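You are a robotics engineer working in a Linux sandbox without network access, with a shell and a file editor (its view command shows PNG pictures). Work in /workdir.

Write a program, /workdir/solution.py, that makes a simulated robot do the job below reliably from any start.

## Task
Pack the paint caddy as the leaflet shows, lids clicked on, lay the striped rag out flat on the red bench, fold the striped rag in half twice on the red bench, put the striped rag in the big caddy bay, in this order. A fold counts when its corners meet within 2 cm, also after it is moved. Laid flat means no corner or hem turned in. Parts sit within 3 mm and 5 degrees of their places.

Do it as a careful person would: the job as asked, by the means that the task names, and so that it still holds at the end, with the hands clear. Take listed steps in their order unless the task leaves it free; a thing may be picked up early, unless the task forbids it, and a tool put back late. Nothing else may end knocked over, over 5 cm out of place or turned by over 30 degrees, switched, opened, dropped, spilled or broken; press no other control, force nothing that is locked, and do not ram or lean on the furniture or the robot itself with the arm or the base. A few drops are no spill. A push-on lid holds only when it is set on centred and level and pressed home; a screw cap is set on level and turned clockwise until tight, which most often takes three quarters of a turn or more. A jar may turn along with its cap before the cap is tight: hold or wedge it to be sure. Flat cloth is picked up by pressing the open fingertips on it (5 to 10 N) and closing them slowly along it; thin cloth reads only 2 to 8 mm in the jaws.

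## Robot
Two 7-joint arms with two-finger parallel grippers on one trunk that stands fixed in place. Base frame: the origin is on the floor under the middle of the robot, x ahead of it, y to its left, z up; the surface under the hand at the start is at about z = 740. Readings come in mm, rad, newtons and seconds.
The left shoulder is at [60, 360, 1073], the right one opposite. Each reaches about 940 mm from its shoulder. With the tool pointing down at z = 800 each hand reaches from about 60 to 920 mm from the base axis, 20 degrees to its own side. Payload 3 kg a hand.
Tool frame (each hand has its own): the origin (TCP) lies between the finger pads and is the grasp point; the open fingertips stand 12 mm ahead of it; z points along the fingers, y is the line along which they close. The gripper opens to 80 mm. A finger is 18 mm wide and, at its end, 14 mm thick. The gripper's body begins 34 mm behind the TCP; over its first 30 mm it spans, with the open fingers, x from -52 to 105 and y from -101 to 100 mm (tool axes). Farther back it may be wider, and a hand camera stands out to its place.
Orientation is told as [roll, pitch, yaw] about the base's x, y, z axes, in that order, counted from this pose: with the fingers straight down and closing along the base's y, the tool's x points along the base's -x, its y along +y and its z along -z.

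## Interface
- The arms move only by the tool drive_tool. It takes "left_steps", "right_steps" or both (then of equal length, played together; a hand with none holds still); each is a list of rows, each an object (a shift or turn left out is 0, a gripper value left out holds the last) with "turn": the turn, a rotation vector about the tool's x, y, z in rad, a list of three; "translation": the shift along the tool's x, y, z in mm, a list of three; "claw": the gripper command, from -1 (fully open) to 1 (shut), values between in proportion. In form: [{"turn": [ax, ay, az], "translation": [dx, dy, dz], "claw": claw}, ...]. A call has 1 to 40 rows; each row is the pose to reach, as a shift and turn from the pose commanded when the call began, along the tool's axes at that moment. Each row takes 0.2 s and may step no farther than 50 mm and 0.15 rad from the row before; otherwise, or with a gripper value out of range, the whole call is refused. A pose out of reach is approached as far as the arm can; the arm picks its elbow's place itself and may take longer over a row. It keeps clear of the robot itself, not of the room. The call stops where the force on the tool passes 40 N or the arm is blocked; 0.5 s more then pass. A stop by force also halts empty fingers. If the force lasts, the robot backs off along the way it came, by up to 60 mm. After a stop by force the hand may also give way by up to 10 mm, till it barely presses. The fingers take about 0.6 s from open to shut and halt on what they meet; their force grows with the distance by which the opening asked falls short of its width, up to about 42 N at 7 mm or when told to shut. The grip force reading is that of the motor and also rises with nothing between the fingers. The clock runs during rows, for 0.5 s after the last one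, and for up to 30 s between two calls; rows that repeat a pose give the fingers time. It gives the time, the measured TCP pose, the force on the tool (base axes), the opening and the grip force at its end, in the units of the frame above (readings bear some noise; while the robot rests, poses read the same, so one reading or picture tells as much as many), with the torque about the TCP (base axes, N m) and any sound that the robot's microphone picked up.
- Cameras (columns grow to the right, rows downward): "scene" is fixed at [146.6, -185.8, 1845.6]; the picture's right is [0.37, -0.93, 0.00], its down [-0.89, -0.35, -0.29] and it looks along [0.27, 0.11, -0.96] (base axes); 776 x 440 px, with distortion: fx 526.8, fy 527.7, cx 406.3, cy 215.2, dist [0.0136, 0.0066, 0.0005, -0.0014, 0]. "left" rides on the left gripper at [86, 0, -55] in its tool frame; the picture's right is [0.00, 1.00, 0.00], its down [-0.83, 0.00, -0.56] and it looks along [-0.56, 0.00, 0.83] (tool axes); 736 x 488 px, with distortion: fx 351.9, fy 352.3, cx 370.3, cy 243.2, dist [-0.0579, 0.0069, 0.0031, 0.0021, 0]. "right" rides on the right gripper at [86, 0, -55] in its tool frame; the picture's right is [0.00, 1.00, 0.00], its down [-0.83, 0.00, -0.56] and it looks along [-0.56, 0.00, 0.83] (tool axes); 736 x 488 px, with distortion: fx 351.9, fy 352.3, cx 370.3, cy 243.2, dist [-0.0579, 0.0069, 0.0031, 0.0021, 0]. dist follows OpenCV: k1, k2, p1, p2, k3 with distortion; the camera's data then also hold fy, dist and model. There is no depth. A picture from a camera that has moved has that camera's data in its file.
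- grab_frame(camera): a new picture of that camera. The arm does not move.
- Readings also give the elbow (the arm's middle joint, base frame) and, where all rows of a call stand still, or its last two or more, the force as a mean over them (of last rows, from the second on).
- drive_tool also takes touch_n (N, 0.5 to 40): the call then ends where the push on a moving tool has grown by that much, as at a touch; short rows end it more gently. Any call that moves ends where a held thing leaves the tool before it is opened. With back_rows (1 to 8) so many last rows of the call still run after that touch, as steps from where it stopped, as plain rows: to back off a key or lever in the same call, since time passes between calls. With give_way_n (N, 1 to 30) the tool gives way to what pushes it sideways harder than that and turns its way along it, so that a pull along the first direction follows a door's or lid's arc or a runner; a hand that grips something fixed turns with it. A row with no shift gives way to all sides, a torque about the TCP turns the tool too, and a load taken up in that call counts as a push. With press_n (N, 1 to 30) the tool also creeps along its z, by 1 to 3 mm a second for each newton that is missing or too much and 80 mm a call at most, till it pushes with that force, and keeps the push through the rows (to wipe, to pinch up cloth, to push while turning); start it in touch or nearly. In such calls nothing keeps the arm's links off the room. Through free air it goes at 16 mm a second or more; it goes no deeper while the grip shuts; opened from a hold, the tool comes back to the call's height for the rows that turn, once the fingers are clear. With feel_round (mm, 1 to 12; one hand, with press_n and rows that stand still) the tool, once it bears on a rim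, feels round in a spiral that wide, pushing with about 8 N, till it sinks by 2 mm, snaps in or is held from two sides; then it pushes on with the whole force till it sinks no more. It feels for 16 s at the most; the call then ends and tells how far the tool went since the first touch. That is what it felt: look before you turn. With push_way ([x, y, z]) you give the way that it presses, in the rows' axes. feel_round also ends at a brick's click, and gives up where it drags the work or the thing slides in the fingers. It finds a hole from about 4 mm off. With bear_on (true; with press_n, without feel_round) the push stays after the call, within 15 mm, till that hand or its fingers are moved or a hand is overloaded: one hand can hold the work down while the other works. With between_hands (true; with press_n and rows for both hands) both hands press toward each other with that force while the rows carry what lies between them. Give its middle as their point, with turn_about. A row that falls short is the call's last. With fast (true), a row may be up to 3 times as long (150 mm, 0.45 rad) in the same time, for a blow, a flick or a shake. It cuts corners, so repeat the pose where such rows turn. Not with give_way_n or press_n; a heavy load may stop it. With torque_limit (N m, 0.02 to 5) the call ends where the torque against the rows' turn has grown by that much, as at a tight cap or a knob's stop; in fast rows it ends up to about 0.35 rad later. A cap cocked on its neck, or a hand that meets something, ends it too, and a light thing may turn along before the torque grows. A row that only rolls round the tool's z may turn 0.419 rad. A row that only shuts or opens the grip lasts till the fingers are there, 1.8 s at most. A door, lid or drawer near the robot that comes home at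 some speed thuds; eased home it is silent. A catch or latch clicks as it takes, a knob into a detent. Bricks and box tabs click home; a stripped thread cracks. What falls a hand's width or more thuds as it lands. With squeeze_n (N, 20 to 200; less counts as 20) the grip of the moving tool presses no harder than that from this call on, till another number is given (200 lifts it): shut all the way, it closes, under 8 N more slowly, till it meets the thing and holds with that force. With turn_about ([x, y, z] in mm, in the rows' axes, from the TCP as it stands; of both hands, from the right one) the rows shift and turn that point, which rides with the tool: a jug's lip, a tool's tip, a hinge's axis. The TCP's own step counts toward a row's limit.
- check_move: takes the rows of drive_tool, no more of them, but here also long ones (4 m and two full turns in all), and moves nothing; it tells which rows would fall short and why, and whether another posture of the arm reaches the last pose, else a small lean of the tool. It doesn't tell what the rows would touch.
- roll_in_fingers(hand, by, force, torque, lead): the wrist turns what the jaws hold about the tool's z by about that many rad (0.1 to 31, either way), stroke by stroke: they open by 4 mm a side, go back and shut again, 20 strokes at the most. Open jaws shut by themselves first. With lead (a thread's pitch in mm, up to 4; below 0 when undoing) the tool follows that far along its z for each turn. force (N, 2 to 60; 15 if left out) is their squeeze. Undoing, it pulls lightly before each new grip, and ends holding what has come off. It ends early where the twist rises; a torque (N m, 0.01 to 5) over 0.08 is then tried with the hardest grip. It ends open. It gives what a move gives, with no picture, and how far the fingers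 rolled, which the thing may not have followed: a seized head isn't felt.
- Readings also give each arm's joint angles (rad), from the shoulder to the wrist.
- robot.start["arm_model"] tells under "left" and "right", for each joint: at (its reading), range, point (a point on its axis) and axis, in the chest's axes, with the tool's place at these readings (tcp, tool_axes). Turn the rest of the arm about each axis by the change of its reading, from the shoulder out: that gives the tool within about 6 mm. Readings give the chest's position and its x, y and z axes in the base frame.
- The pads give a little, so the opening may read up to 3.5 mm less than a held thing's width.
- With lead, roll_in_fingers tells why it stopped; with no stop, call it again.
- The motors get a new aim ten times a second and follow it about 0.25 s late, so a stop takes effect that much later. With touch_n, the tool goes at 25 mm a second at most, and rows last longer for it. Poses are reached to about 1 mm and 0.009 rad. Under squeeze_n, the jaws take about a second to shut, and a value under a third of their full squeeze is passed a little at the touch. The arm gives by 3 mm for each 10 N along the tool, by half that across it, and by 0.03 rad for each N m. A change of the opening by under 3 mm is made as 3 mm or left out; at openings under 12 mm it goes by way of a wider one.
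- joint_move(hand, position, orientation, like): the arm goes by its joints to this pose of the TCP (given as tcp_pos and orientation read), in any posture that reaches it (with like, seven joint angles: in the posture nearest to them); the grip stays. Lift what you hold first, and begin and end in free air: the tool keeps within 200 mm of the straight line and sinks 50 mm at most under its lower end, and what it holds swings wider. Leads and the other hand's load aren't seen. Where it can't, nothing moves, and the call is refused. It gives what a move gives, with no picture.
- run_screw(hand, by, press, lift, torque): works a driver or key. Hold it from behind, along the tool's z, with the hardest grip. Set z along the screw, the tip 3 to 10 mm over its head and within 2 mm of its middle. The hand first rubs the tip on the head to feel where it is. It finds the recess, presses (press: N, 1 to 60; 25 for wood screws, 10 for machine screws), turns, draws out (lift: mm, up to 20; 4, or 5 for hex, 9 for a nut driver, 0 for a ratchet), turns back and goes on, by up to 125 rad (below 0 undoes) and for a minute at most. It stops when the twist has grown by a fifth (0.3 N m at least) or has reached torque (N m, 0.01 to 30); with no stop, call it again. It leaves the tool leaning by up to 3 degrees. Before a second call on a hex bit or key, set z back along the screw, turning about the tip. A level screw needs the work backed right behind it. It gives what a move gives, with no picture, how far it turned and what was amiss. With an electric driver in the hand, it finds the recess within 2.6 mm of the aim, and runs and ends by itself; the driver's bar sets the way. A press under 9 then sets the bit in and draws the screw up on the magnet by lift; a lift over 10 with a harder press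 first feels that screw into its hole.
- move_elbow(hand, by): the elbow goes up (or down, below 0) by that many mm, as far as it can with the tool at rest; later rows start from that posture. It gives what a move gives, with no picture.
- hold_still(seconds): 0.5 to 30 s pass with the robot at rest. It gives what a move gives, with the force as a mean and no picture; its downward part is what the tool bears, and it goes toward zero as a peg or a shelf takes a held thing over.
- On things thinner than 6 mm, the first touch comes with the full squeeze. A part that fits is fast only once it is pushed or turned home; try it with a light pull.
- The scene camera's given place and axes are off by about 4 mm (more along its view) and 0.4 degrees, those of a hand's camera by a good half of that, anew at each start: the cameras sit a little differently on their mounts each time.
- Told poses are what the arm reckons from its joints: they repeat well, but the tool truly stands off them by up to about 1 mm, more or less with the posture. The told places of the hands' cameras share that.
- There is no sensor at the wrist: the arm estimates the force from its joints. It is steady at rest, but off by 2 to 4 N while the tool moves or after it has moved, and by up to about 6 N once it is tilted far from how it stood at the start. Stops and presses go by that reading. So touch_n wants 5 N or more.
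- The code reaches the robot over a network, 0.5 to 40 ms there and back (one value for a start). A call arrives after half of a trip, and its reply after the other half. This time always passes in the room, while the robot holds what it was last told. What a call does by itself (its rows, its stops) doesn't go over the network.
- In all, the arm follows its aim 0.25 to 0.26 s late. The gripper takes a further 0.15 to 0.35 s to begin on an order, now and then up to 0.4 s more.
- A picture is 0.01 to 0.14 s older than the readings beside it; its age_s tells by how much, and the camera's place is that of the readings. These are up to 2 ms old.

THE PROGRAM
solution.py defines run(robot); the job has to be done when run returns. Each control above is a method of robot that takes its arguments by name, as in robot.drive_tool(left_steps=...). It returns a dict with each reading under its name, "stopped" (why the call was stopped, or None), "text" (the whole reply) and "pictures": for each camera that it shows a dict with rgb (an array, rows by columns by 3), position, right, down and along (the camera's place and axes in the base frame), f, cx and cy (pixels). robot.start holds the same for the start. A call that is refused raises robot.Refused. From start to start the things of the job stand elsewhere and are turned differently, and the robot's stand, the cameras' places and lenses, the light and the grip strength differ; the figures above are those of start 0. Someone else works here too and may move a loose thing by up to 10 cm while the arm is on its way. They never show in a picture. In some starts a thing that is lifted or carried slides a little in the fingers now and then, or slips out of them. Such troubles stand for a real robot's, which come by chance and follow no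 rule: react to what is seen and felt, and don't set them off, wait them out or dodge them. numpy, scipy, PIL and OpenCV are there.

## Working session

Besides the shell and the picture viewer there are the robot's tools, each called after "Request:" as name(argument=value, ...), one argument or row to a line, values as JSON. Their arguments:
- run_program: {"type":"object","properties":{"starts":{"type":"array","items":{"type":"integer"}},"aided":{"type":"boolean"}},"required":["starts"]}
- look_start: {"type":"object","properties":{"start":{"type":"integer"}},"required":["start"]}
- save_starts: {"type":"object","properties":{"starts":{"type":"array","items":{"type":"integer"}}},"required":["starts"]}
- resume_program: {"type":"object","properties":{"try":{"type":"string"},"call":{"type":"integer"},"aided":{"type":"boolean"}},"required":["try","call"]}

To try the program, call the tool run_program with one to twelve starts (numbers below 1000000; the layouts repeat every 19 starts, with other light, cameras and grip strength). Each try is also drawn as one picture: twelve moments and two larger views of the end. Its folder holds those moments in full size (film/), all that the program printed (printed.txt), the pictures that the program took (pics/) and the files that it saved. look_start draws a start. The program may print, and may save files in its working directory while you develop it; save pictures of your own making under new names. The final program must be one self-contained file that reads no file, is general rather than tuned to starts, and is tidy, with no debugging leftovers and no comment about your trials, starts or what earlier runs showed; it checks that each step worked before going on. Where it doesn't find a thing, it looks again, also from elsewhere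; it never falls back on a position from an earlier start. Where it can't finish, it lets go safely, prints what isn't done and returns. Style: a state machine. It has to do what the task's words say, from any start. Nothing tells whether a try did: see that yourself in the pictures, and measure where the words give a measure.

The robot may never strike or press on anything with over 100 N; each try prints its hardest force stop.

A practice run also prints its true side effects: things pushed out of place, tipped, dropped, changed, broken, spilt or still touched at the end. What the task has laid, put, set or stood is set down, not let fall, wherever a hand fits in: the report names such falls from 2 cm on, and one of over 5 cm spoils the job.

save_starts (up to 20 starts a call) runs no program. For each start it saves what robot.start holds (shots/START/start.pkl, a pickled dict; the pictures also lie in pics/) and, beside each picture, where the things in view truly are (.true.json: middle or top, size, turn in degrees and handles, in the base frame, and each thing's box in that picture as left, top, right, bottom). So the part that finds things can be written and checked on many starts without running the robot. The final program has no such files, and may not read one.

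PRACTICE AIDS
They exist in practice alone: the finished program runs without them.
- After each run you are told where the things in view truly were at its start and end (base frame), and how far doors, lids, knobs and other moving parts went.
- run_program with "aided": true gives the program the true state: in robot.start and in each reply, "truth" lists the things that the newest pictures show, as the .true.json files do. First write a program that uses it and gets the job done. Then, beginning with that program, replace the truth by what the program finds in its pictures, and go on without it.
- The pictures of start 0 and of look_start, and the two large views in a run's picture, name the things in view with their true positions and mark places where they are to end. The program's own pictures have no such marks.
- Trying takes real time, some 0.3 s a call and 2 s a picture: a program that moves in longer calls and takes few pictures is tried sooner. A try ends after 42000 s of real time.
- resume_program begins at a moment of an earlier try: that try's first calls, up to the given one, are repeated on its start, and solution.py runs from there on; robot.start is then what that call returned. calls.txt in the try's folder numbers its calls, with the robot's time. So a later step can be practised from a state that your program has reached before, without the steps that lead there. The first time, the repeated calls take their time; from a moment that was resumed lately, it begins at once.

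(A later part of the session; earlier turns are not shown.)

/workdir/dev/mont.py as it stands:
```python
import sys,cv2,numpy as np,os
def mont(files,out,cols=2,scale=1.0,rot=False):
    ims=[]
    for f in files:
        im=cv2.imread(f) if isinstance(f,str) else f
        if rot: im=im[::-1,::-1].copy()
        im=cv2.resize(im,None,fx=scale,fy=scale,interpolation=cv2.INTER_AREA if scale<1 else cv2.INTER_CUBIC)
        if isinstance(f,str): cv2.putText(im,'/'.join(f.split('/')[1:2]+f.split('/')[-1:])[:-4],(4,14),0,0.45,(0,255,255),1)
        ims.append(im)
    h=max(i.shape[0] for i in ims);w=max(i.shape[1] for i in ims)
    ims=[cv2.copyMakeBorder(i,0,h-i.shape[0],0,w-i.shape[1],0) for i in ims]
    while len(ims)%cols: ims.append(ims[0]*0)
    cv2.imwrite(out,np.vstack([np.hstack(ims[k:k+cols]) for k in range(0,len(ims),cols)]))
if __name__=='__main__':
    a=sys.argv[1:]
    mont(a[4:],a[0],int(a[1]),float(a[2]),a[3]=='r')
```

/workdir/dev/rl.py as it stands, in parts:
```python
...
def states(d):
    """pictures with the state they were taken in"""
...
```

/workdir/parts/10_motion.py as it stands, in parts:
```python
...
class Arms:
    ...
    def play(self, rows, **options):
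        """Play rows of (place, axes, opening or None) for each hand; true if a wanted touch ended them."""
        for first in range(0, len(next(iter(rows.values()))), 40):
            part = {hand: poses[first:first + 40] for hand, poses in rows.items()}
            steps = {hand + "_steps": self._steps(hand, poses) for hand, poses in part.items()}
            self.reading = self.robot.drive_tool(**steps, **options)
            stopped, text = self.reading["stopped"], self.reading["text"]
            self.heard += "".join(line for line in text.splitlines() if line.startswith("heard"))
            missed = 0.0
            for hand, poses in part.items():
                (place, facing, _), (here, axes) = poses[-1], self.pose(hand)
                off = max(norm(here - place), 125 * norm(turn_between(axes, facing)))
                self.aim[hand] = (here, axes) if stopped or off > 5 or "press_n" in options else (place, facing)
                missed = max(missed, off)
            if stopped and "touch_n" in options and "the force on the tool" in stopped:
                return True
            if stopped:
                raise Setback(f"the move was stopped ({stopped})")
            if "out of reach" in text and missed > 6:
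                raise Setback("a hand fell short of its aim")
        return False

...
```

```bash
cd /workdir; for s in 53 54 57 59 60 63 64 67 69 70 74 75; do echo "#### $s"; grep -E "^(==|QUAD|Setback)" runs/031_start$s/printed.txt | awk '/READ_RAG/{f=1} f' | sed -e 's/== //' -e 's/_RAG//' -e 's/  */ /g' -e 's/\.0//g' -e 's/; the commanded pose is now the measured one//' -e 's/the move was stopped//'| grep -v "^READ \|^RECOVER" | head -34 | cut -c1-110 | tr '\n' '|'; echo; done
```

```text
#### 53
QUAD 0 False [[248, 280], [163, 84]] [12, 13, 10, 20] 0.236|HANG 1284|Setback in HANG: the rag is not in the left hand|QUAD 0 False [[261, 258], [161, 110]] [20, 11, 7, 18] 0.24|HANG 1430|HANG 1835|SPAN 2207|Setback in SPAN: the rag's next corner is not to be seen|QUAD 0 False [[425, 464], [36, 174]] [2, 33, 0, 9] 0.421|HANG 2683|SPAN 2973|SPREAD 3448|QUAD 0 True [[433, 435], [292, 292]] [1, 8, 3, 5] 1|FOLD_ONCE 3687|QUAD 1 True [[303, 293], [222, 219]] [3, 3, 1, 1] 114|FOLD_TWICE 4029|QUAD 2 False [[195, 163], [221, 230]] [2, 47, 8, 13] 1.136|STOW 4320|TURN 4320|QUAD 2 False [[199, 159], [217, 234]] [2, 51, 7, 11] 1.139|STOW 4386|TURN 4386|QUAD 2 False [[198, 158], [218, 232]] [2, 51, 8, 11] 1.135|STOW 4434|TURN 4434|QUAD 2 False [[197, 158], [217, 233]] [3, 51, 8, 11] 1.134|STOW 4507|TURN 4507|
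#### 54
QUAD 0 False [[226, 268], [116, 163]] [12, 40, 1, 19] 0.224|HANG 1398|SPAN 1743|SPREAD 2209|QUAD 0 False [[429, 435], [283, 298]] [4, 4, 21, 10] 0.984|SMOOTH 2450|QUAD 0 True [[429, 436], [283, 299]] [4, 4, 9, 5] 0.993|FOLD_ONCE 2574|QUAD 1 True [[299, 304], [216, 214]] [3, 3, 1, 5] 0.999|FOLD_TWICE 2986|Setback in FOLD_TWICE:  (stopped in row 9 (left hand): the held thing left the tool)|QUAD 1 True [[294, 301], [216, 219]] [3, 7, 9, 6] 0.987|FOLD_TWICE 3140|QUAD 2 False [[214, 165], [220, 219]] [7, 67, 6, 5] 1.143|STOW 3595|TURN 3595|QUAD 2 False [[218, 166], [219, 221]] [7, 68, 6, 6] 1.156|STOW 3673|TURN 3673|QUAD 2 False [[218, 166], [219, 219]] [6, 69, 6, 6] 1.149|STOW 3727|TURN 3727|QUAD 2 False [[218, 166], [219, 220]] [6, 67, 6, 6] 1.153|STOW 3783|TURN 3783|QUAD 2 False [[218, 166], [219, 220]] [6, 67, 6, 6] 1.152|STOW 3835|TURN 3835|QUAD 2 False [[218, 166], [219, 219]] [6, 67, 6, 6] 1.151|STOW 3892|TURN 3892|QUAD 2 False [[219, 166], [220, 220]] [7, 68, 6, 5] 1.159|STOW 3955|TURN 3955|
#### 57
QUAD 0 False [[243, 283], [165, 84]] [11, 13, 11, 16] 0.237|HANG 1426|HANG 1830|SPAN 2085|Setback in SPAN: the rag's next corner is out of reach|QUAD 0 False [[436, 440], [238, 69]] [25, 43, 1, 0] 0.656|HANG 2577|SPAN 2900|SPREAD 3299|QUAD 0 True [[432, 433], [299, 292]] [4, 6, 4, 8] 109|SMOOTH 3528|QUAD 0 True [[433, 433], [298, 294]] [4, 6, 3, 2] 114|FOLD_ONCE 3582|QUAD 1 True [[298, 303], [216, 218]] [2, 2, 6, 9] 104|FOLD_TWICE 3930|QUAD 2 True [[156, 163], [228, 231]] [13, 7, 6, 15] 196|STOW 4244|TURN 4244|QUAD 2 True [[156, 163], [227, 233]] [13, 6, 4, 13] 1.1|STOW 4315|CHECK_BAY 4455|QUAD 2 True [[145, 160], [203, 226]] [3, 0, 2, 9] 0.985|CENTRE 4459|CHECK_BAY 4496|QUAD 2 True [[145, 161], [207, 224]] [2, 1, 3, 10] 0.995|
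#### 59
QUAD 0 False [[219, 298], [139, 137]] [23, 51, 2, 14] 0.239|HANG 1172|SPAN 1405|SPREAD 1928|QUAD 0 True [[430, 434], [293, 297]] [7, 4, 5, 8] 106|FOLD_ONCE 2227|QUAD 1 True [[300, 304], [223, 216]] [3, 5, 8, 7] 117|FOLD_TWICE 2852|QUAD 2 True [[151, 159], [227, 215]] [1, 3, 4, 4] 145|STOW 3326|TURN 3326|QUAD 2 True [[153, 161], [227, 217]] [1, 3, 5, 4] 16|STOW 3452|CHECK_BAY 3697|QUAD 2 True [[148, 151], [214, 217]] [3, 3, 1, 3] 0.983|CENTRE 3702|CHECK_BAY 3742|QUAD 2 True [[150, 153], [216, 217]] [2, 1, 1, 4] 1|
#### 60
QUAD 0 False [[280, 273], [163, 126]] [25, 23, 6, 15] 0.272|HANG 1101|SPAN 1356|SPREAD 1858|QUAD 0 False [[427, 437], [246, 288]] [4, 6, 9, 14] 0.908|SMOOTH 2061|QUAD 0 False [[426, 439], [240, 301]] [5, 6, 3, 10] 0.924|FOLD_ONCE 2197|QUAD 1 False [[297, 314], [217, 221]] [3, 5, 4, 22] 12|FOLD_TWICE 2648|QUAD 2 False [[156, 173], [221, 218]] [6, 10, 11, 6] 1.105|STOW 3090|TURN 3090|QUAD 2 False [[161, 171], [221, 217]] [6, 12, 9, 6] 1.108|STOW 3198|CHECK_BAY 3454|QUAD 2 False [[196, 269], [220, 218]] [2, 61, 21, 17] 1.328|QUAD 0 False [[177, 213], [159, 165]] [31, 30, 11, 11] 0.224|FOLD_ONCE 3741|HANG 3741|SPAN 3989|Setback in SPAN: the rag's next corner is out of reach|QUAD 0 False [[382, 419], [204, 114]] [32, 57, 3, 10] 0.421|HANG 4249|SPAN 4426|Setback in SPAN: the rag's next corner is out of reach|
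#### 63
QUAD 0 False [[241, 287], [164, 85]] [11, 12, 11, 22] 0.235|HANG 1703|SPAN 1917|SPREAD 2523|QUAD 0 False [[409, 360], [281, 297]] [19, 9, 10, 3] 0.871|SMOOTH 2854|QUAD 0 False [[379, 276], [287, 301]] [1, 9, 7, 1] 0.886|FOLD_ONCE 2993|SPREAD 3136|Setback in SPREAD:  (stopped in row 3 (right hand): the held thing left the tool)|QUAD 0 False [[402, 342], [297, 285]] [8, 11, 12, 29] 0.832|FOLD_ONCE 3234|SPREAD 3392|Setback in READ: it found no way there; nothing moved|Setback in RECOVER: it found no way there; nothing moved|QUAD 0 False [[393, 407], [295, 291]] [4, 5, 7, 16] 0.925|SMOOTH 3721|QUAD 0 False [[392, 407], [295, 291]] [4, 3, 7, 6] 0.928|FOLD_ONCE 3765|SPREAD 3833|QUAD 0 False [[393, 398], [288, 296]] [2, 8, 3, 3] 0.912|FOLD_ONCE 4033|SPREAD 4119|Setback in READ: a hand fell short of its aim|QUAD 0 False [[391, 408], [292, 295]] [2, 5, 7, 2] 0.927|FOLD_ONCE 4356|SPREAD 4430|QUAD 0 False [[404, 406], [294, 296]] [2, 5, 5, 2] 0.948|FOLD_ONCE 4624|
#### 64
QUAD 0 False [[285, 249], [179, 165]] [88, 48, 7, 11] 0.259|HANG 1110|SPAN 1348|SPREAD 1859|QUAD 0 False [[435, 400], [296, 282]] [4, 4, 5, 2] 0.955|FOLD_ONCE 2121|QUAD 1 False [[300, 291], [241, 215]] [2, 2, 10, 3] 132|FOLD_TWICE 2598|QUAD 2 False [[208, 170], [230, 248]] [15, 41, 9, 3] 1.3|STOW 2985|TURN 2985|QUAD 2 False [[210, 165], [230, 248]] [17, 42, 6, 5] 1.289|STOW 3096|TURN 3096|QUAD 2 False [[210, 165], [233, 247]] [17, 43, 6, 5] 1.29|STOW 3196|TURN 3196|QUAD 2 False [[209, 167], [232, 247]] [16, 44, 7, 6] 1.289|STOW 3286|TURN 3286|QUAD 2 False [[210, 167], [232, 248]] [16, 43, 7, 5] 1.297|STOW 3374|TURN 3374|QUAD 2 False [[210, 166], [231, 248]] [16, 41, 8, 4] 1.295|STOW 3447|TURN 3447|QUAD 2 False [[210, 165], [232, 246]] [16, 42, 7, 3] 1.293|STOW 3516|TURN 3516|QUAD 2 False [[211, 166], [229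, 249]] [17, 40, 6, 5] 1.296|STOW 3589|TURN 3589|QUAD 2 False [[210, 166], [229, 249]] [16, 41, 8, 5] 1.294|STOW 3640|
#### 67
QUAD 0 False [[242, 286], [165, 83]] [11, 13, 11, 21] 0.235|HANG 1448|SPAN 1840|SPREAD 2484|QUAD 0 False [[416, 419], [255, 303]] [16, 27, 1, 11] 0.895|SMOOTH 2730|QUAD 0 False [[425, 418], [258, 304]] [16, 14, 3, 16] 0.928|FOLD_ONCE 2864|Setback in FOLD_ONCE: the rag's edge does not come taut|QUAD 0 False [[322, 311], [187, 252]] [19, 7, 45, 53] 0.45|FOLD_ONCE 3223|Setback in FOLD_ONCE:  (stopped in row 9 (right hand): the held thing left the tool)|QUAD 0 False [[317, 304], [198, 248]] [16, 2, 44, 60] 0.443|FOLD_ONCE 3438|Setback in FOLD_ONCE: the rag is not in the left hand|QUAD 0 False [[313, 314], [195, 248]] [16, 8, 52, 60] 0.442|FOLD_ONCE 3679|Setback in FOLD_ONCE: the rag is not in the left hand|QUAD 0 False [[307, 312], [198, 246]] [16, 10, 53, 60] 0.437|FOLD_ONCE 3881|Setback in FOLD_ONCE: the rag is not in the left hand|QUAD 0 False [[302, 306], [206, 241]] [16, 6, 55, 57] 0.433|FOLD_ONCE 4066|Setback in FOLD_ONCE: the rag is not in the left hand|QUAD 0 False [[300, 308], [198, 246]] [18, 3, 46, 56] 0.431|FOLD_ONCE 4240|Setback in FOLD_ONCE: the rag is not in the left hand|QUAD 0 False [[310, 303], [166, 258]] [32, 0, 19, 43] 0.431|FOLD_ONCE 4397|Setback in FOLD_ONCE:  (stopped in row 18 (left hand): the arm was blocked (arm near the other arm))|QUAD 0 False [[311, 301], [170, 256]] [32, 1, 22, 41] 0.431|FOLD_ONCE 4449|Setback in FOLD_ONCE:  (stopped in row 18 (left hand): the arm was blocked (arm near the other arm))|QUAD 0 False [[311, 302], [166, 257]] [33, 1, 20, 41] 0.431|
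#### 69
QUAD 0 False [[260, 272], [199, 156]] [40, 20, 13, 11] 0.305|HANG 1026|SPAN 1256|SPREAD 1796|QUAD 0 False [[429, 434], [277, 295]] [9, 5, 3, 6] 0.977|SMOOTH 1961|QUAD 0 False [[429, 434], [278, 295]] [7, 5, 3, 6] 0.978|FOLD_ONCE 2009|QUAD 1 True [[298, 295], [219, 218]] [4, 3, 2, 2] 0.998|FOLD_TWICE 2538|QUAD 2 False [[218, 171], [228, 217]] [3, 65, 7, 12] 1.18|STOW 2992|TURN 2992|QUAD 2 False [[219, 174], [225, 218]] [2, 67, 7, 14] 1.181|STOW 3125|TURN 3125|QUAD 2 False [[219, 173], [227, 220]] [1, 68, 8, 14] 1.192|STOW 3222|TURN 3222|QUAD 2 False [[218, 173], [226, 221]] [1, 66, 7, 14] 1.192|STOW 3307|TURN 3307|QUAD 2 False [[218, 173], [226, 221]] [2, 66, 7, 14] 1.193|STOW 3389|TURN 3389|QUAD 2 False [[217, 172], [226, 220]] [1, 64, 7, 14] 1.188|STOW 3469|TURN 3469|QUAD 2 False [[217, 172], [226, 219]] [1, 65, 7, 13] 1.186|STOW 3548|TURN 3548|QUAD 2 False [[218, 172], [227, 220]] [1, 66, 7, 14] 1.19|STOW 3613|TURN 3613|
#### 70
QUAD 0 False [[224, 269], [150, 198]] [79, 22, 14, 16] 0.245|HANG 1257|SPAN 1547|SPREAD 2224|QUAD 0 False [[298, 394], [139, 239]] [23, 47, 6, 7] 0.435|FOLD_ONCE 2556|HANG 2556|SPAN 2861|SPREAD 3312|QUAD 0 False [[438, 431], [270, 265]] [4, 6, 29, 6] 0.919|SMOOTH 3611|QUAD 0 False [[438, 432], [270, 265]] [4, 6, 29, 6] 0.92|FOLD_ONCE 3641|QUAD 1 False [[270, 279], [218, 222]] [4, 5, 17, 10] 0.92|FOLD_TWICE 3994|Setback in FOLD_TWICE: the rag is not in the left hand|QUAD 1 False [[258, 281], [215, 226]] [5, 5, 19, 14] 0.899|FOLD_TWICE 4141|Setback in FOLD_TWICE: the rag is not in the left hand|QUAD 1 False [[260, 279], [216, 226]] [5, 10, 20, 13] 0.897|FOLD_TWICE 4340|HANG 4340|HANG 4607|
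#### 74
QUAD 0 False [[225, 309], [126, 206]] [79, 7, 2, 13] 0.263|HANG 1658|SPAN 1857|SPREAD 2391|QUAD 0 False [[323, 373], [44, 163]] [4, 8, 14, 5] 0.422|FOLD_ONCE 2705|Setback in FOLD_ONCE:  (stopped in row 12 (left hand): the force on the tool passed its limit at 49 N (the rea|QUAD 0 False [[310, 358], [48, 160]] [4, 3, 16, 5] 0.422|FOLD_ONCE 2772|Setback in FOLD_ONCE:  (stopped in row 12 (left hand): the force on the tool passed its limit at 64 N (the rea|QUAD 0 False [[411, 459], [72, 196]] [17, 10, 37, 16] 0.422|FOLD_ONCE 2846|Setback in FOLD_ONCE:  (stopped in row 14 (left hand): the arm was blocked (arm near the other arm))|QUAD 0 False [[412, 460], [70, 194]] [17, 8, 37, 17] 0.422|FOLD_ONCE 2919|Setback in FOLD_ONCE:  (stopped in row 13 (left hand): the arm was blocked (arm near the other arm))|QUAD 0 False [[411, 458], [69, 194]] [16, 8, 36, 16] 0.422|FOLD_ONCE 2993|Setback in FOLD_ONCE:  (stopped in row 14 (left hand): the arm was blocked (arm near the other arm))|QUAD 0 False [[412, 458], [68, 193]] [16, 8, 36, 15] 0.422|FOLD_ONCE 3075|Setback in FOLD_ONCE:  (stopped in row 14 (left hand): the arm was blocked (arm near the other arm))|QUAD 0 False [[318, 366], [44, 160]] [4, 5, 16, 5] 0.422|FOLD_ONCE 3158|Setback in FOLD_ONCE:  (stopped in row 12 (left hand): the arm was blocked (hand on the other arm))|QUAD 0 False [[321, 371], [41, 159]] [4, 7, 16, 4] 0.422|FOLD_ONCE 3231|Setback in FOLD_ONCE:  (stopped in row 12 (left hand): the arm was blocked (hand on the other arm))|QUAD 0 False [[310, 358], [47, 160]] [4, 3, 17, 5] 0.421|FOLD_ONCE 3307|Setback in FOLD_ONCE:  (stopped in row 11 (left hand): the force on the tool passed its limit at 60 N (the rea|QUAD 0 False [[312, 360], [46, 159]] [4, 3, 18, 5] 0.422|FOLD_ONCE 3385|Setback in FOLD_ONCE:  (stopped in row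 11 (left hand): the arm was blocked (hand on the other arm))|
#### 75
QUAD 0 False [[273, 249], [131, 127]] [63, 36, 1, 13] 0.219|HANG 982|Setback in HANG: the rag is not in the left hand|QUAD 0 False [[212, 269], [148, 188]] [64, 15, 9, 17] 0.227|HANG 1238|SPAN 1522|Setback in SPAN: the rag's next corner is not to be seen|QUAD 0 False [[426, 434], [85, 242]] [8, 2, 62, 14] 0.593|HANG 2086|SPAN 2509|SPREAD 3085|QUAD 0 False [[307, 401], [246, 277]] [3, 7, 6, 17] 0.695|SMOOTH 3459|QUAD 0 False [[308, 402], [247, 277]] [4, 7, 6, 18] 0.698|FOLD_ONCE 3512|QUAD 1 False [[296, 300], [229, 188]] [8, 10, 4, 2] 0.941|FOLD_TWICE 3896|Setback in FOLD_TWICE: a hand fell short of its aim|QUAD 1 False [[271, 246], [150, 211]] [20, 41, 18, 8] 0.653|FOLD_TWICE 4257|HANG 4257|HANG 4457|SPAN 4706|
```

```bash
cd /workdir; for s in 53 54 69 59 60 64; do echo "#### $s"; grep -E "^(==|RAG|TRUE)" runs/031_start$s/printed.txt | awk '/FOLD_ONCE/{f=1} /TURN_RAG/{f=0} f' | grep -v "taut\|refound\|hands\|READ" | sed -e 's/, /,/g' | cut -c1-150 | head -20; done; cat dev/pm.sh dev/rl.py dev/lib.py
```

```text
#### 53
== FOLD_ONCE  3687
RAG lifted 106 [[-318,-150,6],[-317,139,6],[7,141,154],[5,-135,159]] 0.75 173.0 w [2.3,2.3] # 417
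RAG mid [[2,-145,5],[4,141,6],[153,136,110],[154,-139,115]] 0.53 130.0 w [2.3,2.3] # 427
RAG over [[1,-146,6],[1,142,6],[34,142,31],[31,-134,34]] 0.48 47.0 w [2.3,2.3] # 430
RAG gone [[1,-146,5],[0,142,1],[-6,143,14],[-1,-140,23]] 0.49 23.0 w [40.3,40.3] # 433
RAG stroked [[1,-146,4],[2,142,1],[-7,143,10],[-9,-143,16]] 0.5 17.0 w [0.0,0.0] # 439
TRUE 1 [[456,304,744],[744,284,741],[745,293,750],[460,314,756]] xy 289 3d 289 0.5 757.0
== FOLD_TWICE  4029
RAG lifted 90 [[-216,97,5],[58,29,6],[0,106,103],[-211,105,16]] 0.41 118.0 w [2.9,2.8] # 457
RAG mid [[4,107,5],[221,-17,6],[83,118,71],[9,116,16]] 0.31 88.0 w [2.9,2.8] # 467
RAG over [[5,108,5],[185,-24,1],[21,109,28],[10,118,16]] 0.28 43.0 w [2.8,2.8] # 470
RAG gone [[5,109,4],[186,-24,1],[4,106,22],[11,117,16]] 0.28 33.0 w [39.8,39.7] # 473
RAG stroked [[5,109,3],[175,-36,1],[-8,106,15],[9,118,14]] 0.28 31.0 w [0.0,0.0] # 478
TRUE 2 [[476,302,743],[633,143,741],[463,300,755],[481,310,754]] xy 231 3d 232 0.28 771.0
== STOW_RAG  4320
#### 54
== FOLD_ONCE  2574
RAG lifted 111 [[1,122,146],[9,-142,160],[-320,-150,1],[-315,141,1]] 0.76 171.0 w [2.9,2.9] # 375
RAG mid [[144,129,104],[152,-142,114],[-1,-147,1],[0,144,1]] 0.55 125.0 w [2.9,2.9] # 385
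RAG over [[32,135,21],[31,-136,32],[-2,-147,1],[-9,144,1]] 0.5 40.0 w [2.9,2.9] # 388
RAG gone [[3,132,28],[3,-138,17],[-3,-148,1],[-10,144,1]] 0.5 28.0 w [39.6,40.0] # 391
RAG stroked [[-8,148,22],[-4,-138,10],[-3,-148,1],[-11,144,1]] 0.5 22.0 w [0.0,0.0] # 396
TRUE 1 [[708,178,762],[422,182,750],[412,181,741],[704,181,741]] xy 296 3d 297 0.5 762.0
== FOLD_TWICE  2986
== RECOVER  3059
TRUE 1 [[709,178,762],[435,181,750],[424,180,741],[711,178,741]] xy 287 3d 287 0.5 762.0
== FOLD_TWICE  3140
RAG lifted 85 [[-1,99,121],[-207,107,9],[-227,103,1],[63,62,1]] 0.43 124.0 w [2.2,3.2] # 428
RAG mid [[90,98,89],[20,108,9],[0,104,1],[249,-4,1]] 0.33 92.0 w [2.2,3.2] # 438
RAG over [[13,98,44],[20,109,3],[0,104,1],[201,-26,1]] 0.28 46.0 w [2.2,3.2] # 441
RAG gone [[-10,106,1],[20,109,3],[0,104,1],[202,-27,1]] 0.3 36.0 w [40.3,40.3] # 444
RAG stroked [[-13,106,1],[19,109,2],[-1,104,1],[187,-42,1]] 0.29 28.0 w [0.0,0.0] # 449
TRUE 2 [[420,180,741],[452,183,742],[432,178,741],[622,35,741]] xy 249 3d 249 0.29 768.0
== STOW_RAG  3595
#### 69
== FOLD_ONCE  2009
RAG lifted 109 [[-330,-130,1],[-316,156,1],[21,141,156],[7,-137,157]] 0.76 171.0 w [2.3,2.3] # 281
RAG mid [[1,-141,1],[0,144,1],[154,148,112],[148,-136,111]] 0.53 125.0 w [2.3,2.3] # 291
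RAG over [[0,-141,1],[-1,144,1],[35,151,32],[36,-137,30]] 0.49 39.0 w [2.3,2.3] # 294
RAG gone [[0,-141,1],[-1,146,1],[-4,150,17],[9,-142,16]] 0.5 19.0 w [40.3,40.3] # 297
RAG stroked [[-1,-140,1],[0,147,1],[-5,151,14],[0,-142,10]] 0.5 17.0 w [0.0,0.0] # 302
TRUE 1 [[393,168,741],[679,140,741],[683,145,754],[391,167,750]] xy 293 3d 293 0.5 757.0
== FOLD_TWICE  2538
RAG lifted 88 [[-220,107,1],[65,53,1],[-1,101,122],[-199,112,10]] 0.42 125.0 w [2.6,3.0] # 321
RAG mid [[4,108,1],[239,-12,1],[86,101,89],[24,112,10]] 0.32 93.0 w [2.6,3.0] # 331
RAG over [[4,108,1],[192,-21,1],[12,100,44],[24,113,9]] 0.27 48.0 w [2.6,3.0] # 334
RAG gone [[3,109,1],[194,-20,1],[-20,101,1],[25,114,8]] 0.3 31.0 w [39.6,39.9] # 337
RAG stroked [[4,108,1],[190,-26,1],[-23,100,1],[24,113,8]] 0.3 30.0 w [0.0,0.0] # 342
TRUE 2 [[405,165,741],[580,16,741],[378,160,741],[426,169,748]] xy 248 3d 248 0.3 770.0
== STOW_RAG  2992
#### 59
== FOLD_ONCE  2227
RAG lifted 117 [[7,142,151],[2,-114,176],[-325,-131,5],[-310,147,17]] 0.77 176.0 w [2.4,1.8] # 311
RAG mid [[147,162,109],[139,-103,131],[4,-133,5],[0,144,17]] 0.54 131.0 w [2.4,1.8] # 321
RAG over [[33,149,27],[18,-119,45],[-4,-134,5],[1,148,17]] 0.5 46.0 w [2.4,1.8] # 324
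RAG gone [[-9,148,16],[-5,-136,13],[-5,-134,5],[1,153,12]] 0.51 16.0 w [40.2,39.9] # 327
RAG stroked [[-10,149,8],[-5,-136,7],[-5,-135,1],[1,156,8]] 0.51 16.0 w [0.0,0.0] # 332
TRUE 1 [[663,266,748],[379,280,747],[380,280,741],[670,255,748]] xy 292 3d 292 0.51 756.0
== FOLD_TWICE  2852
RAG lifted 89 [[-1,101,122],[-215,104,7],[-215,106,1],[0,94,116]] 0.4 125.0 w [2.7,2.1] # 350
RAG mid [[83,104,89],[7,107,7],[7,109,2],[83,97,84]] 0.26 93.0 w [2.7,2.1] # 360
RAG over [[14,100,43],[9,109,8],[10,110,2],[16,93,39]] 0.25 47.0 w [2.7,2.1] # 363
RAG gone [[-11,110,1],[9,110,3],[9,111,1],[2,97,8]] 0.27 33.0 w [39.6,40.2] # 366
RAG stroked [[-11,110,1],[9,110,3],[9,110,1],[1,97,7]] 0.26 22.0 w [0.0,0.0] # 371
TRUE 2 [[376,279,741],[396,277,743],[396,277,741],[387,265,747]] xy 20 3d 20 0.26 762.0
== STOW_RAG  3326
#### 60
== FOLD_ONCE  2197
RAG lifted 80 [[-317,-147,1],[-322,141,9],[41,86,140],[19,-115,156]] 0.72 168.0 w [2.4,2.4] # 303
RAG mid [[-1,-149,1],[4,137,8],[186,82,94],[155,-137,112]] 0.53 126.0 w [2.4,2.4] # 313
RAG over [[-1,-149,1],[3,137,8],[36,162,42],[40,-120,32]] 0.49 42.0 w [2.4,2.4] # 316
RAG gone [[-1,-149,1],[3,138,9],[10,165,9],[-12,-122,13]] 0.5 19.0 w [40.5,40.5] # 319
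RAG stroked [[-1,-148,1],[2,140,6],[9,165,6],[-15,-121,8]] 0.51 17.0 w [0.0,0.0] # 324
TRUE 1 [[462,218,741],[750,215,746],[775,208,746],[489,232,748]] xy 313 3d 313 0.51 757.0
== FOLD_TWICE  2648
RAG lifted 86 [[-230,92,1],[47,38,9],[0,96,127],[-203,106,8]] 0.41 127.0 w [2.1,3.6] # 338
RAG mid [[0,90,1],[222,-18,9],[90,97,93],[28,105,8]] 0.32 93.0 w [2.1,3.6] # 348
RAG over [[0,91,1],[177,-13,6],[10,98,46],[28,105,6]] 0.26 46.0 w [2.1,3.6] # 351
RAG gone [[0,91,1],[179,-13,6],[-8,105,2],[28,106,3]] 0.27 35.0 w [39.9,39.6] # 354
RAG stroked [[0,91,1],[164,-27,18],[-8,105,1],[28,105,3]] 0.27 36.0 w [0.0,0.0] # 359
TRUE 2 [[475,217,741],[639,100,758],[467,231,741],[503,231,743]] xy 216 3d 217 0.27 776.0
== STOW_RAG  3090
== FOLD_ONCE  3741
== HANG_RAG  3741
== SPAN_RAG  3989
== RECOVER  4204
== HANG_RAG  4249
#### 64
== FOLD_ONCE  2121
RAG lifted 118 [[0,137,150],[1,-129,172],[-306,-123,1],[-296,159,2]] 0.71 172.0 w [4.2,2.5] # 293
RAG mid [[114,110,107],[148,-159,128],[1,-140,1],[3,147,1]] 0.49 128.0 w [4.2,2.5] # 303
RAG over [[23,140,26],[17,-132,45],[2,-140,1],[-5,148,1]] 0.44 45.0 w [4.2,2.5] # 306
RAG gone [[5,148,9],[20,-119,27],[1,-141,1],[-5,154,1]] 0.45 31.0 w [40.0,39.5] # 309
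RAG stroked [[-52,139,2],[-16,-138,1],[0,-140,1],[-2,153,1]] 0.52 30.0 w [0.0,0.0] # 315
TRUE 1 [[750,275,741],[472,304,741],[466,289,741],[752,223,741]] xy 294 3d 294 0.52 770.0
== FOLD_TWICE  2598
RAG lifted 99 [[0,112,99],[-212,105,1],[-216,86,1],[71,23,1]] 0.45 123.0 w [2.8,2.2] # 334
RAG mid [[79,124,67],[4,116,1],[0,96,1],[239,-31,1]] 0.35 92.0 w [2.8,2.2] # 344
RAG over [[22,114,26],[3,116,1],[0,96,1],[193,-55,1]] 0.3 48.0 w [2.8,2.2] # 347
RAG gone [[-12,114,17],[2,116,1],[0,96,1],[193,-55,1]] 0.31 43.0 w [39.8,40.0] # 350
RAG stroked [[-24,109,16],[0,117,1],[-1,96,1],[186,-60,1]] 0.32 35.0 w [0.0,0.0] # 355
TRUE 2 [[464,298,756],[489,300,741],[483,280,741],[628,85,741]] xy 269 3d 269 0.32 775.0
== STOW_RAG  2985
== FOLD_ONCE  4364
RAG lifted 38 [[22,-61,44],[-60,-40,1],[-84,-76,1],[-99,-14,1]] 0.17 73.0 w [3.1,2.0] # 500
== RECOVER  4547
#!/bin/bash
# pm.sh RUN out cols scale n1 n2 ...
cd /workdir; r=$1; o=$2; c=$3; s=$4; shift 4; f=""; for n in "$@"; do f="$f $(ls runs/$r/pics/$(printf %03d $n)_*.png)"; done; python3 dev/mont.py view/$o.png $c $s r $f
import pickle,glob,os,sys,json,cv2,numpy as np
def readlog(d):
    L=[]
    with open(d+'/log.pkl','rb') as f:
        while True:
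            try: L.append(pickle.load(f))
            except EOFError: break
    prev={}; known={}
    for l in L[::-1]: known.update({t['name']:t for t in l.get('truth') or []})
    for l in L:
        l['fresh']=[t['name'] for t in l.get('truth') or []]
        known.update({t['name']:t for t in l.get('truth') or []}); l['truth']=list(known.values())
    for l in L:
        if 'left_tcp_pos' in l: prev={k:v for k,v in l.items() if k.startswith(('left_','right_','time'))}
        else: l.update(prev)
    pics=sorted([p for p in glob.glob(d+'/pics/*.png') if not os.path.basename(p).startswith('000')],key=lambda p:int(os.path.basename(p).split('_')[0]))
    G=[l for l in L if l['call']=='grab_frame']
    for l,p in zip(G,pics[len(pics)-len(G):] if len(pics)>=len(G) else pics): l['png']=p
    return L
def getpic(l):
    c=l['kw']['camera']; d=dict(l['cams'][c]); d['rgb']=np.ascontiguousarray(cv2.imread(l['png'])[:,:,::-1]); return d
def tagged(d):
    tags=[l[4:].strip() for l in open(d+'/printed.txt') if l.startswith('PIC')]
    return list(zip(tags,[l for l in readlog(d) if l['call']=='grab_frame']))
def tr(l,n):
    return next((t for t in l.get('truth') or [] if t['name']==n),None)
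def states(d):
    """pictures with the state they were taken in"""
    import re
    st={}; cur=''
    for line in open(d+'/printed.txt'):
        if line.startswith('=='): cur=line[3:].strip()
        m=re.match(r'\s+#(\d+) ',line)
        if m: st[int(m.group(1))]=cur
    return [(st.get(l['n'],''),l) for l in readlog(d) if l['call']=='grab_frame']
import sys,time,collections,functools; sys.path.insert(0,'/workdir/dev')
from rl import *; from mont import mont
for _f in sorted(glob.glob('/workdir/parts/*.py')): exec(compile(open(_f).read(),_f,'exec'))
np.set_printoptions(precision=2,suppress=True,linewidth=200)
PAL=np.array([(0,0,0),(90,90,150),(0,0,255),(120,170,200),(255,255,255),(0,128,255),(0,255,255),(255,80,0),(0,200,0),(90,90,90)],np.uint8)
@functools.cache
def gains_of(d,c):
    f=sorted(p for p in glob.glob(f'{d}/*_{c}.png') if not os.path.basename(p).startswith('000'))[0]
    return white_balance(cv2.imread(f)[:,:,::-1])
def V(l,m=np.zeros(6)):
    c=l['kw']['camera']; pic=getpic(l)
    v=View(pic,l[c+'_gripper_width'],m[c] if isinstance(m,dict) else m,gains_of(os.path.dirname(l['png']),c)); v.rgb=pic['rgb']; return v
def both(v): return [v.rgb[::-1,::-1,::-1],PAL[v.classes][::-1,::-1]]
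class Fake: pass
def fake_site(l):
    r=Fake(); r.start=l; return Workplace(r)
```

```bash
cd /workdir; awk '/FOLD_TWICE/{f=1} /RAG taut/{if(f)exit} f' runs/031_start53/printed.txt | cut -c1-260; ls runs/031_start53/pics/*.png | tail -60 | xargs -n1 basename | tr '\n' ' '; cat dev/mont.py
```

```text
== FOLD_TWICE  4029
  #448 t=681.9 r=7.7 L15 [740.3, 343.2, 1027.2] o[-0.007, -0.248, -1.562] F[0.0, -1.7, 0.9] w40.0 R15 [740.1, 22.1, 1027.2] o[0.001, -0.248, 1.573] F[1.2, -1.1, -1.5] w40.0  
  #449 t=683.0 r=2.2 L3 [744.5, 273.6, 1026.5] o[-0.005, -0.241, -1.613] F[0.4, 1.0, -0.8] w40.0 R3 [735.2, 91.9, 1027.0] o[-0.11, -0.321, 1.555] F[-0.5, -2.2, 0.5] w40.0  
  #450 t=685.1 r=3.8 L7 [727.7, 275.3, 779.8] o[-0.005, -0.263, -1.615] F[-0.1, 0.3, 0.7] w40.0 R7 [719.9, 92.0, 780.3] o[-0.005, -0.269, 1.527] F[0.4, -1.2, -0.7] w40.0  
  #451 t=686.5 r=8.0 L2 [727.3, 275.6, 758.4] o[-0.005, -0.263, -1.615] F[-1.0, -0.1, 1.3] w40.0 R2 [719.6, 91.8, 758.2] o[-0.005, -0.267, 1.527] F[0.3, 0.1, -0.8] w40.0 {'touch_n': 10} 
  #452 t=687.6 r=8.3 L3 [727.3, 274.7, 756.2] o[-0.007, -0.262, -1.613] F[-1.7, 1.0, 7.0] w40.1 R3 [720.3, 93.4, 757.4] o[-0.002, -0.269, 1.527] F[-0.8, -2.0, 7.4] w40.1 {'press_n': 8.0} 
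  #453 t=696.1 r=67.4 L11 [728.3, 273.8, 756.7] o[0.005, -0.276, -1.623] F[-1.4, 0.2, 8.3] w3.1 R11 [720.6, 94.5, 757.6] o[-0.005, -0.271, 1.526] F[1.0, -0.5, 7.3] w3.9 {'press_n': 8.0} 
  #454 pic left
  #455 pic right
  #456 t=698.3 r=21.3 L7 [686.6, 274.5, 855.2] o[0.002, -0.272, -1.664] F[-1.1, -0.4, 0.7] w2.9 R7 [672.2, 95.3, 853.0] o[0.002, -0.27, 1.48] F[1.0, -0.8, -2.2] w2.8  
  #457 pic left
RAG lifted 90 [[-216, 97, 5], [58, 29, 6], [0, 106, 103], [-211, 105, 16]] 0.41 118.0 w [2.9, 2.8] # 457
  #458 t=699.0 r=7.1 L1 [685.9, 270.4, 855.5] o[0.002, -0.272, -1.664] F[-1.0, -0.1, 0.6] w2.9 R1 [672.5, 99.4, 853.4] o[0.002, -0.27, 1.48] F[1.1, -1.9, -1.3] w2.8  
  #459 t=701.1 r=16.9 L13 [687.1, 277.6, 855.0] o[0.002, -0.274, -1.664] F[-0.7, -3.1, 0.5] w2.9 R13 [670.9, 92.2, 852.7] o[0.003, -0.27, 1.48] F[1.4, 0.0, -1.2] w2.8 {'touch_n': 5} ["stopped in row 8 (left hand): the force on the tool changed by as much as wa
  #460 t=701.8 r=5.0 L1 [686.2, 275.4, 856.2] o[0.002, -0.272, -1.662] F[-0.6, -0.4, 0.3] w2.9 R1 [671.4, 94.2, 853.1] o[0.003, -0.27, 1.48] F[1.0, -1.7, -0.9] w2.8  
  #461 pic left
410_right.png 412_left.png 413_right.png 415_left.png 416_right.png 420_left.png 426_right.png 427_left.png 430_right.png 431_left.png 432_left.png 436_left.png 437_right.png 439_right.png 440_left.png 443_left.png 444_right.png 446_left.png 448_left.png 450_left.png 459_left.png 460_right.png 462_left.png 466_left.png 467_right.png 469_left.png 470_right.png 471_left.png 472_right.png 474_left.png 475_right.png 478_left.png 479_right.png 485_left.png 486_right.png 489_left.png 491_left.png 493_left.png 501_left.png 502_right.png 504_left.png 508_left.png 509_right.png 511_left.png 512_right.png 513_left.png 514_right.png 516_left.png 517_right.png 520_left.png 521_right.png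 525_left.png 526_right.png 530_left.png 538_left.png 540_left.png 547_left.png 549_left.png 556_left.png 558_left.png import sys,cv2,numpy as np,os
def mont(files,out,cols=2,scale=1.0,rot=False):
    ims=[]
    for f in files:
        im=cv2.imread(f) if isinstance(f,str) else f
        if rot: im=im[::-1,::-1].copy()
        im=cv2.resize(im,None,fx=scale,fy=scale,interpolation=cv2.INTER_AREA if scale<1 else cv2.INTER_CUBIC)
        if isinstance(f,str): cv2.putText(im,'/'.join(f.split('/')[1:2]+f.split('/')[-1:])[:-4],(4,14),0,0.45,(0,255,255),1)
        ims.append(im)
    h=max(i.shape[0] for i in ims);w=max(i.shape[1] for i in ims)
    ims=[cv2.copyMakeBorder(i,0,h-i.shape[0],0,w-i.shape[1],0) for i in ims]
    while len(ims)%cols: ims.append(ims[0]*0)
    cv2.imwrite(out,np.vstack([np.hstack(ims[k:k+cols]) for k in range(0,len(ims),cols)]))
if __name__=='__main__':
    a=sys.argv[1:]
    mont(a[4:],a[0],int(a[1]),float(a[2]),a[3]=='r')
```

```bash
cd /workdir; cat > dev/v_f2.py <<'E'
from rl import *; from mont import mont
ims=[]
for s in sys.argv[2:]:
    S=states(f'/workdir/runs/{sys.argv[1]}_start{s}')
    names=[a for a,_ in S if a.startswith('FOLD_TWICE')]
    import collections
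    name=[n for n,c in collections.Counter(names).items() if c>5][0]
    k=[i for i,(a,_) in enumerate(S) if a==name][0]
    for j,crop in ((k-1,None),(k,1),(k+2,1)):
        im=cv2.imread(S[j][1]['png'])[::-1,::-1].copy()
        if crop: im=cv2.resize(im[20:345,123:613],(736,488),interpolation=cv2.INTER_CUBIC)
        cv2.putText(im,f"{s} {os.path.basename(S[j][1]['png'])}",(4,24),0,0.8,(0,255,255),2); ims.append(im)
mont(ims,'/workdir/view/o.png',3,0.7)
E
cd dev; python3 v_f2.py 031 53 54 69 59 57
```

```text
(no output)
```

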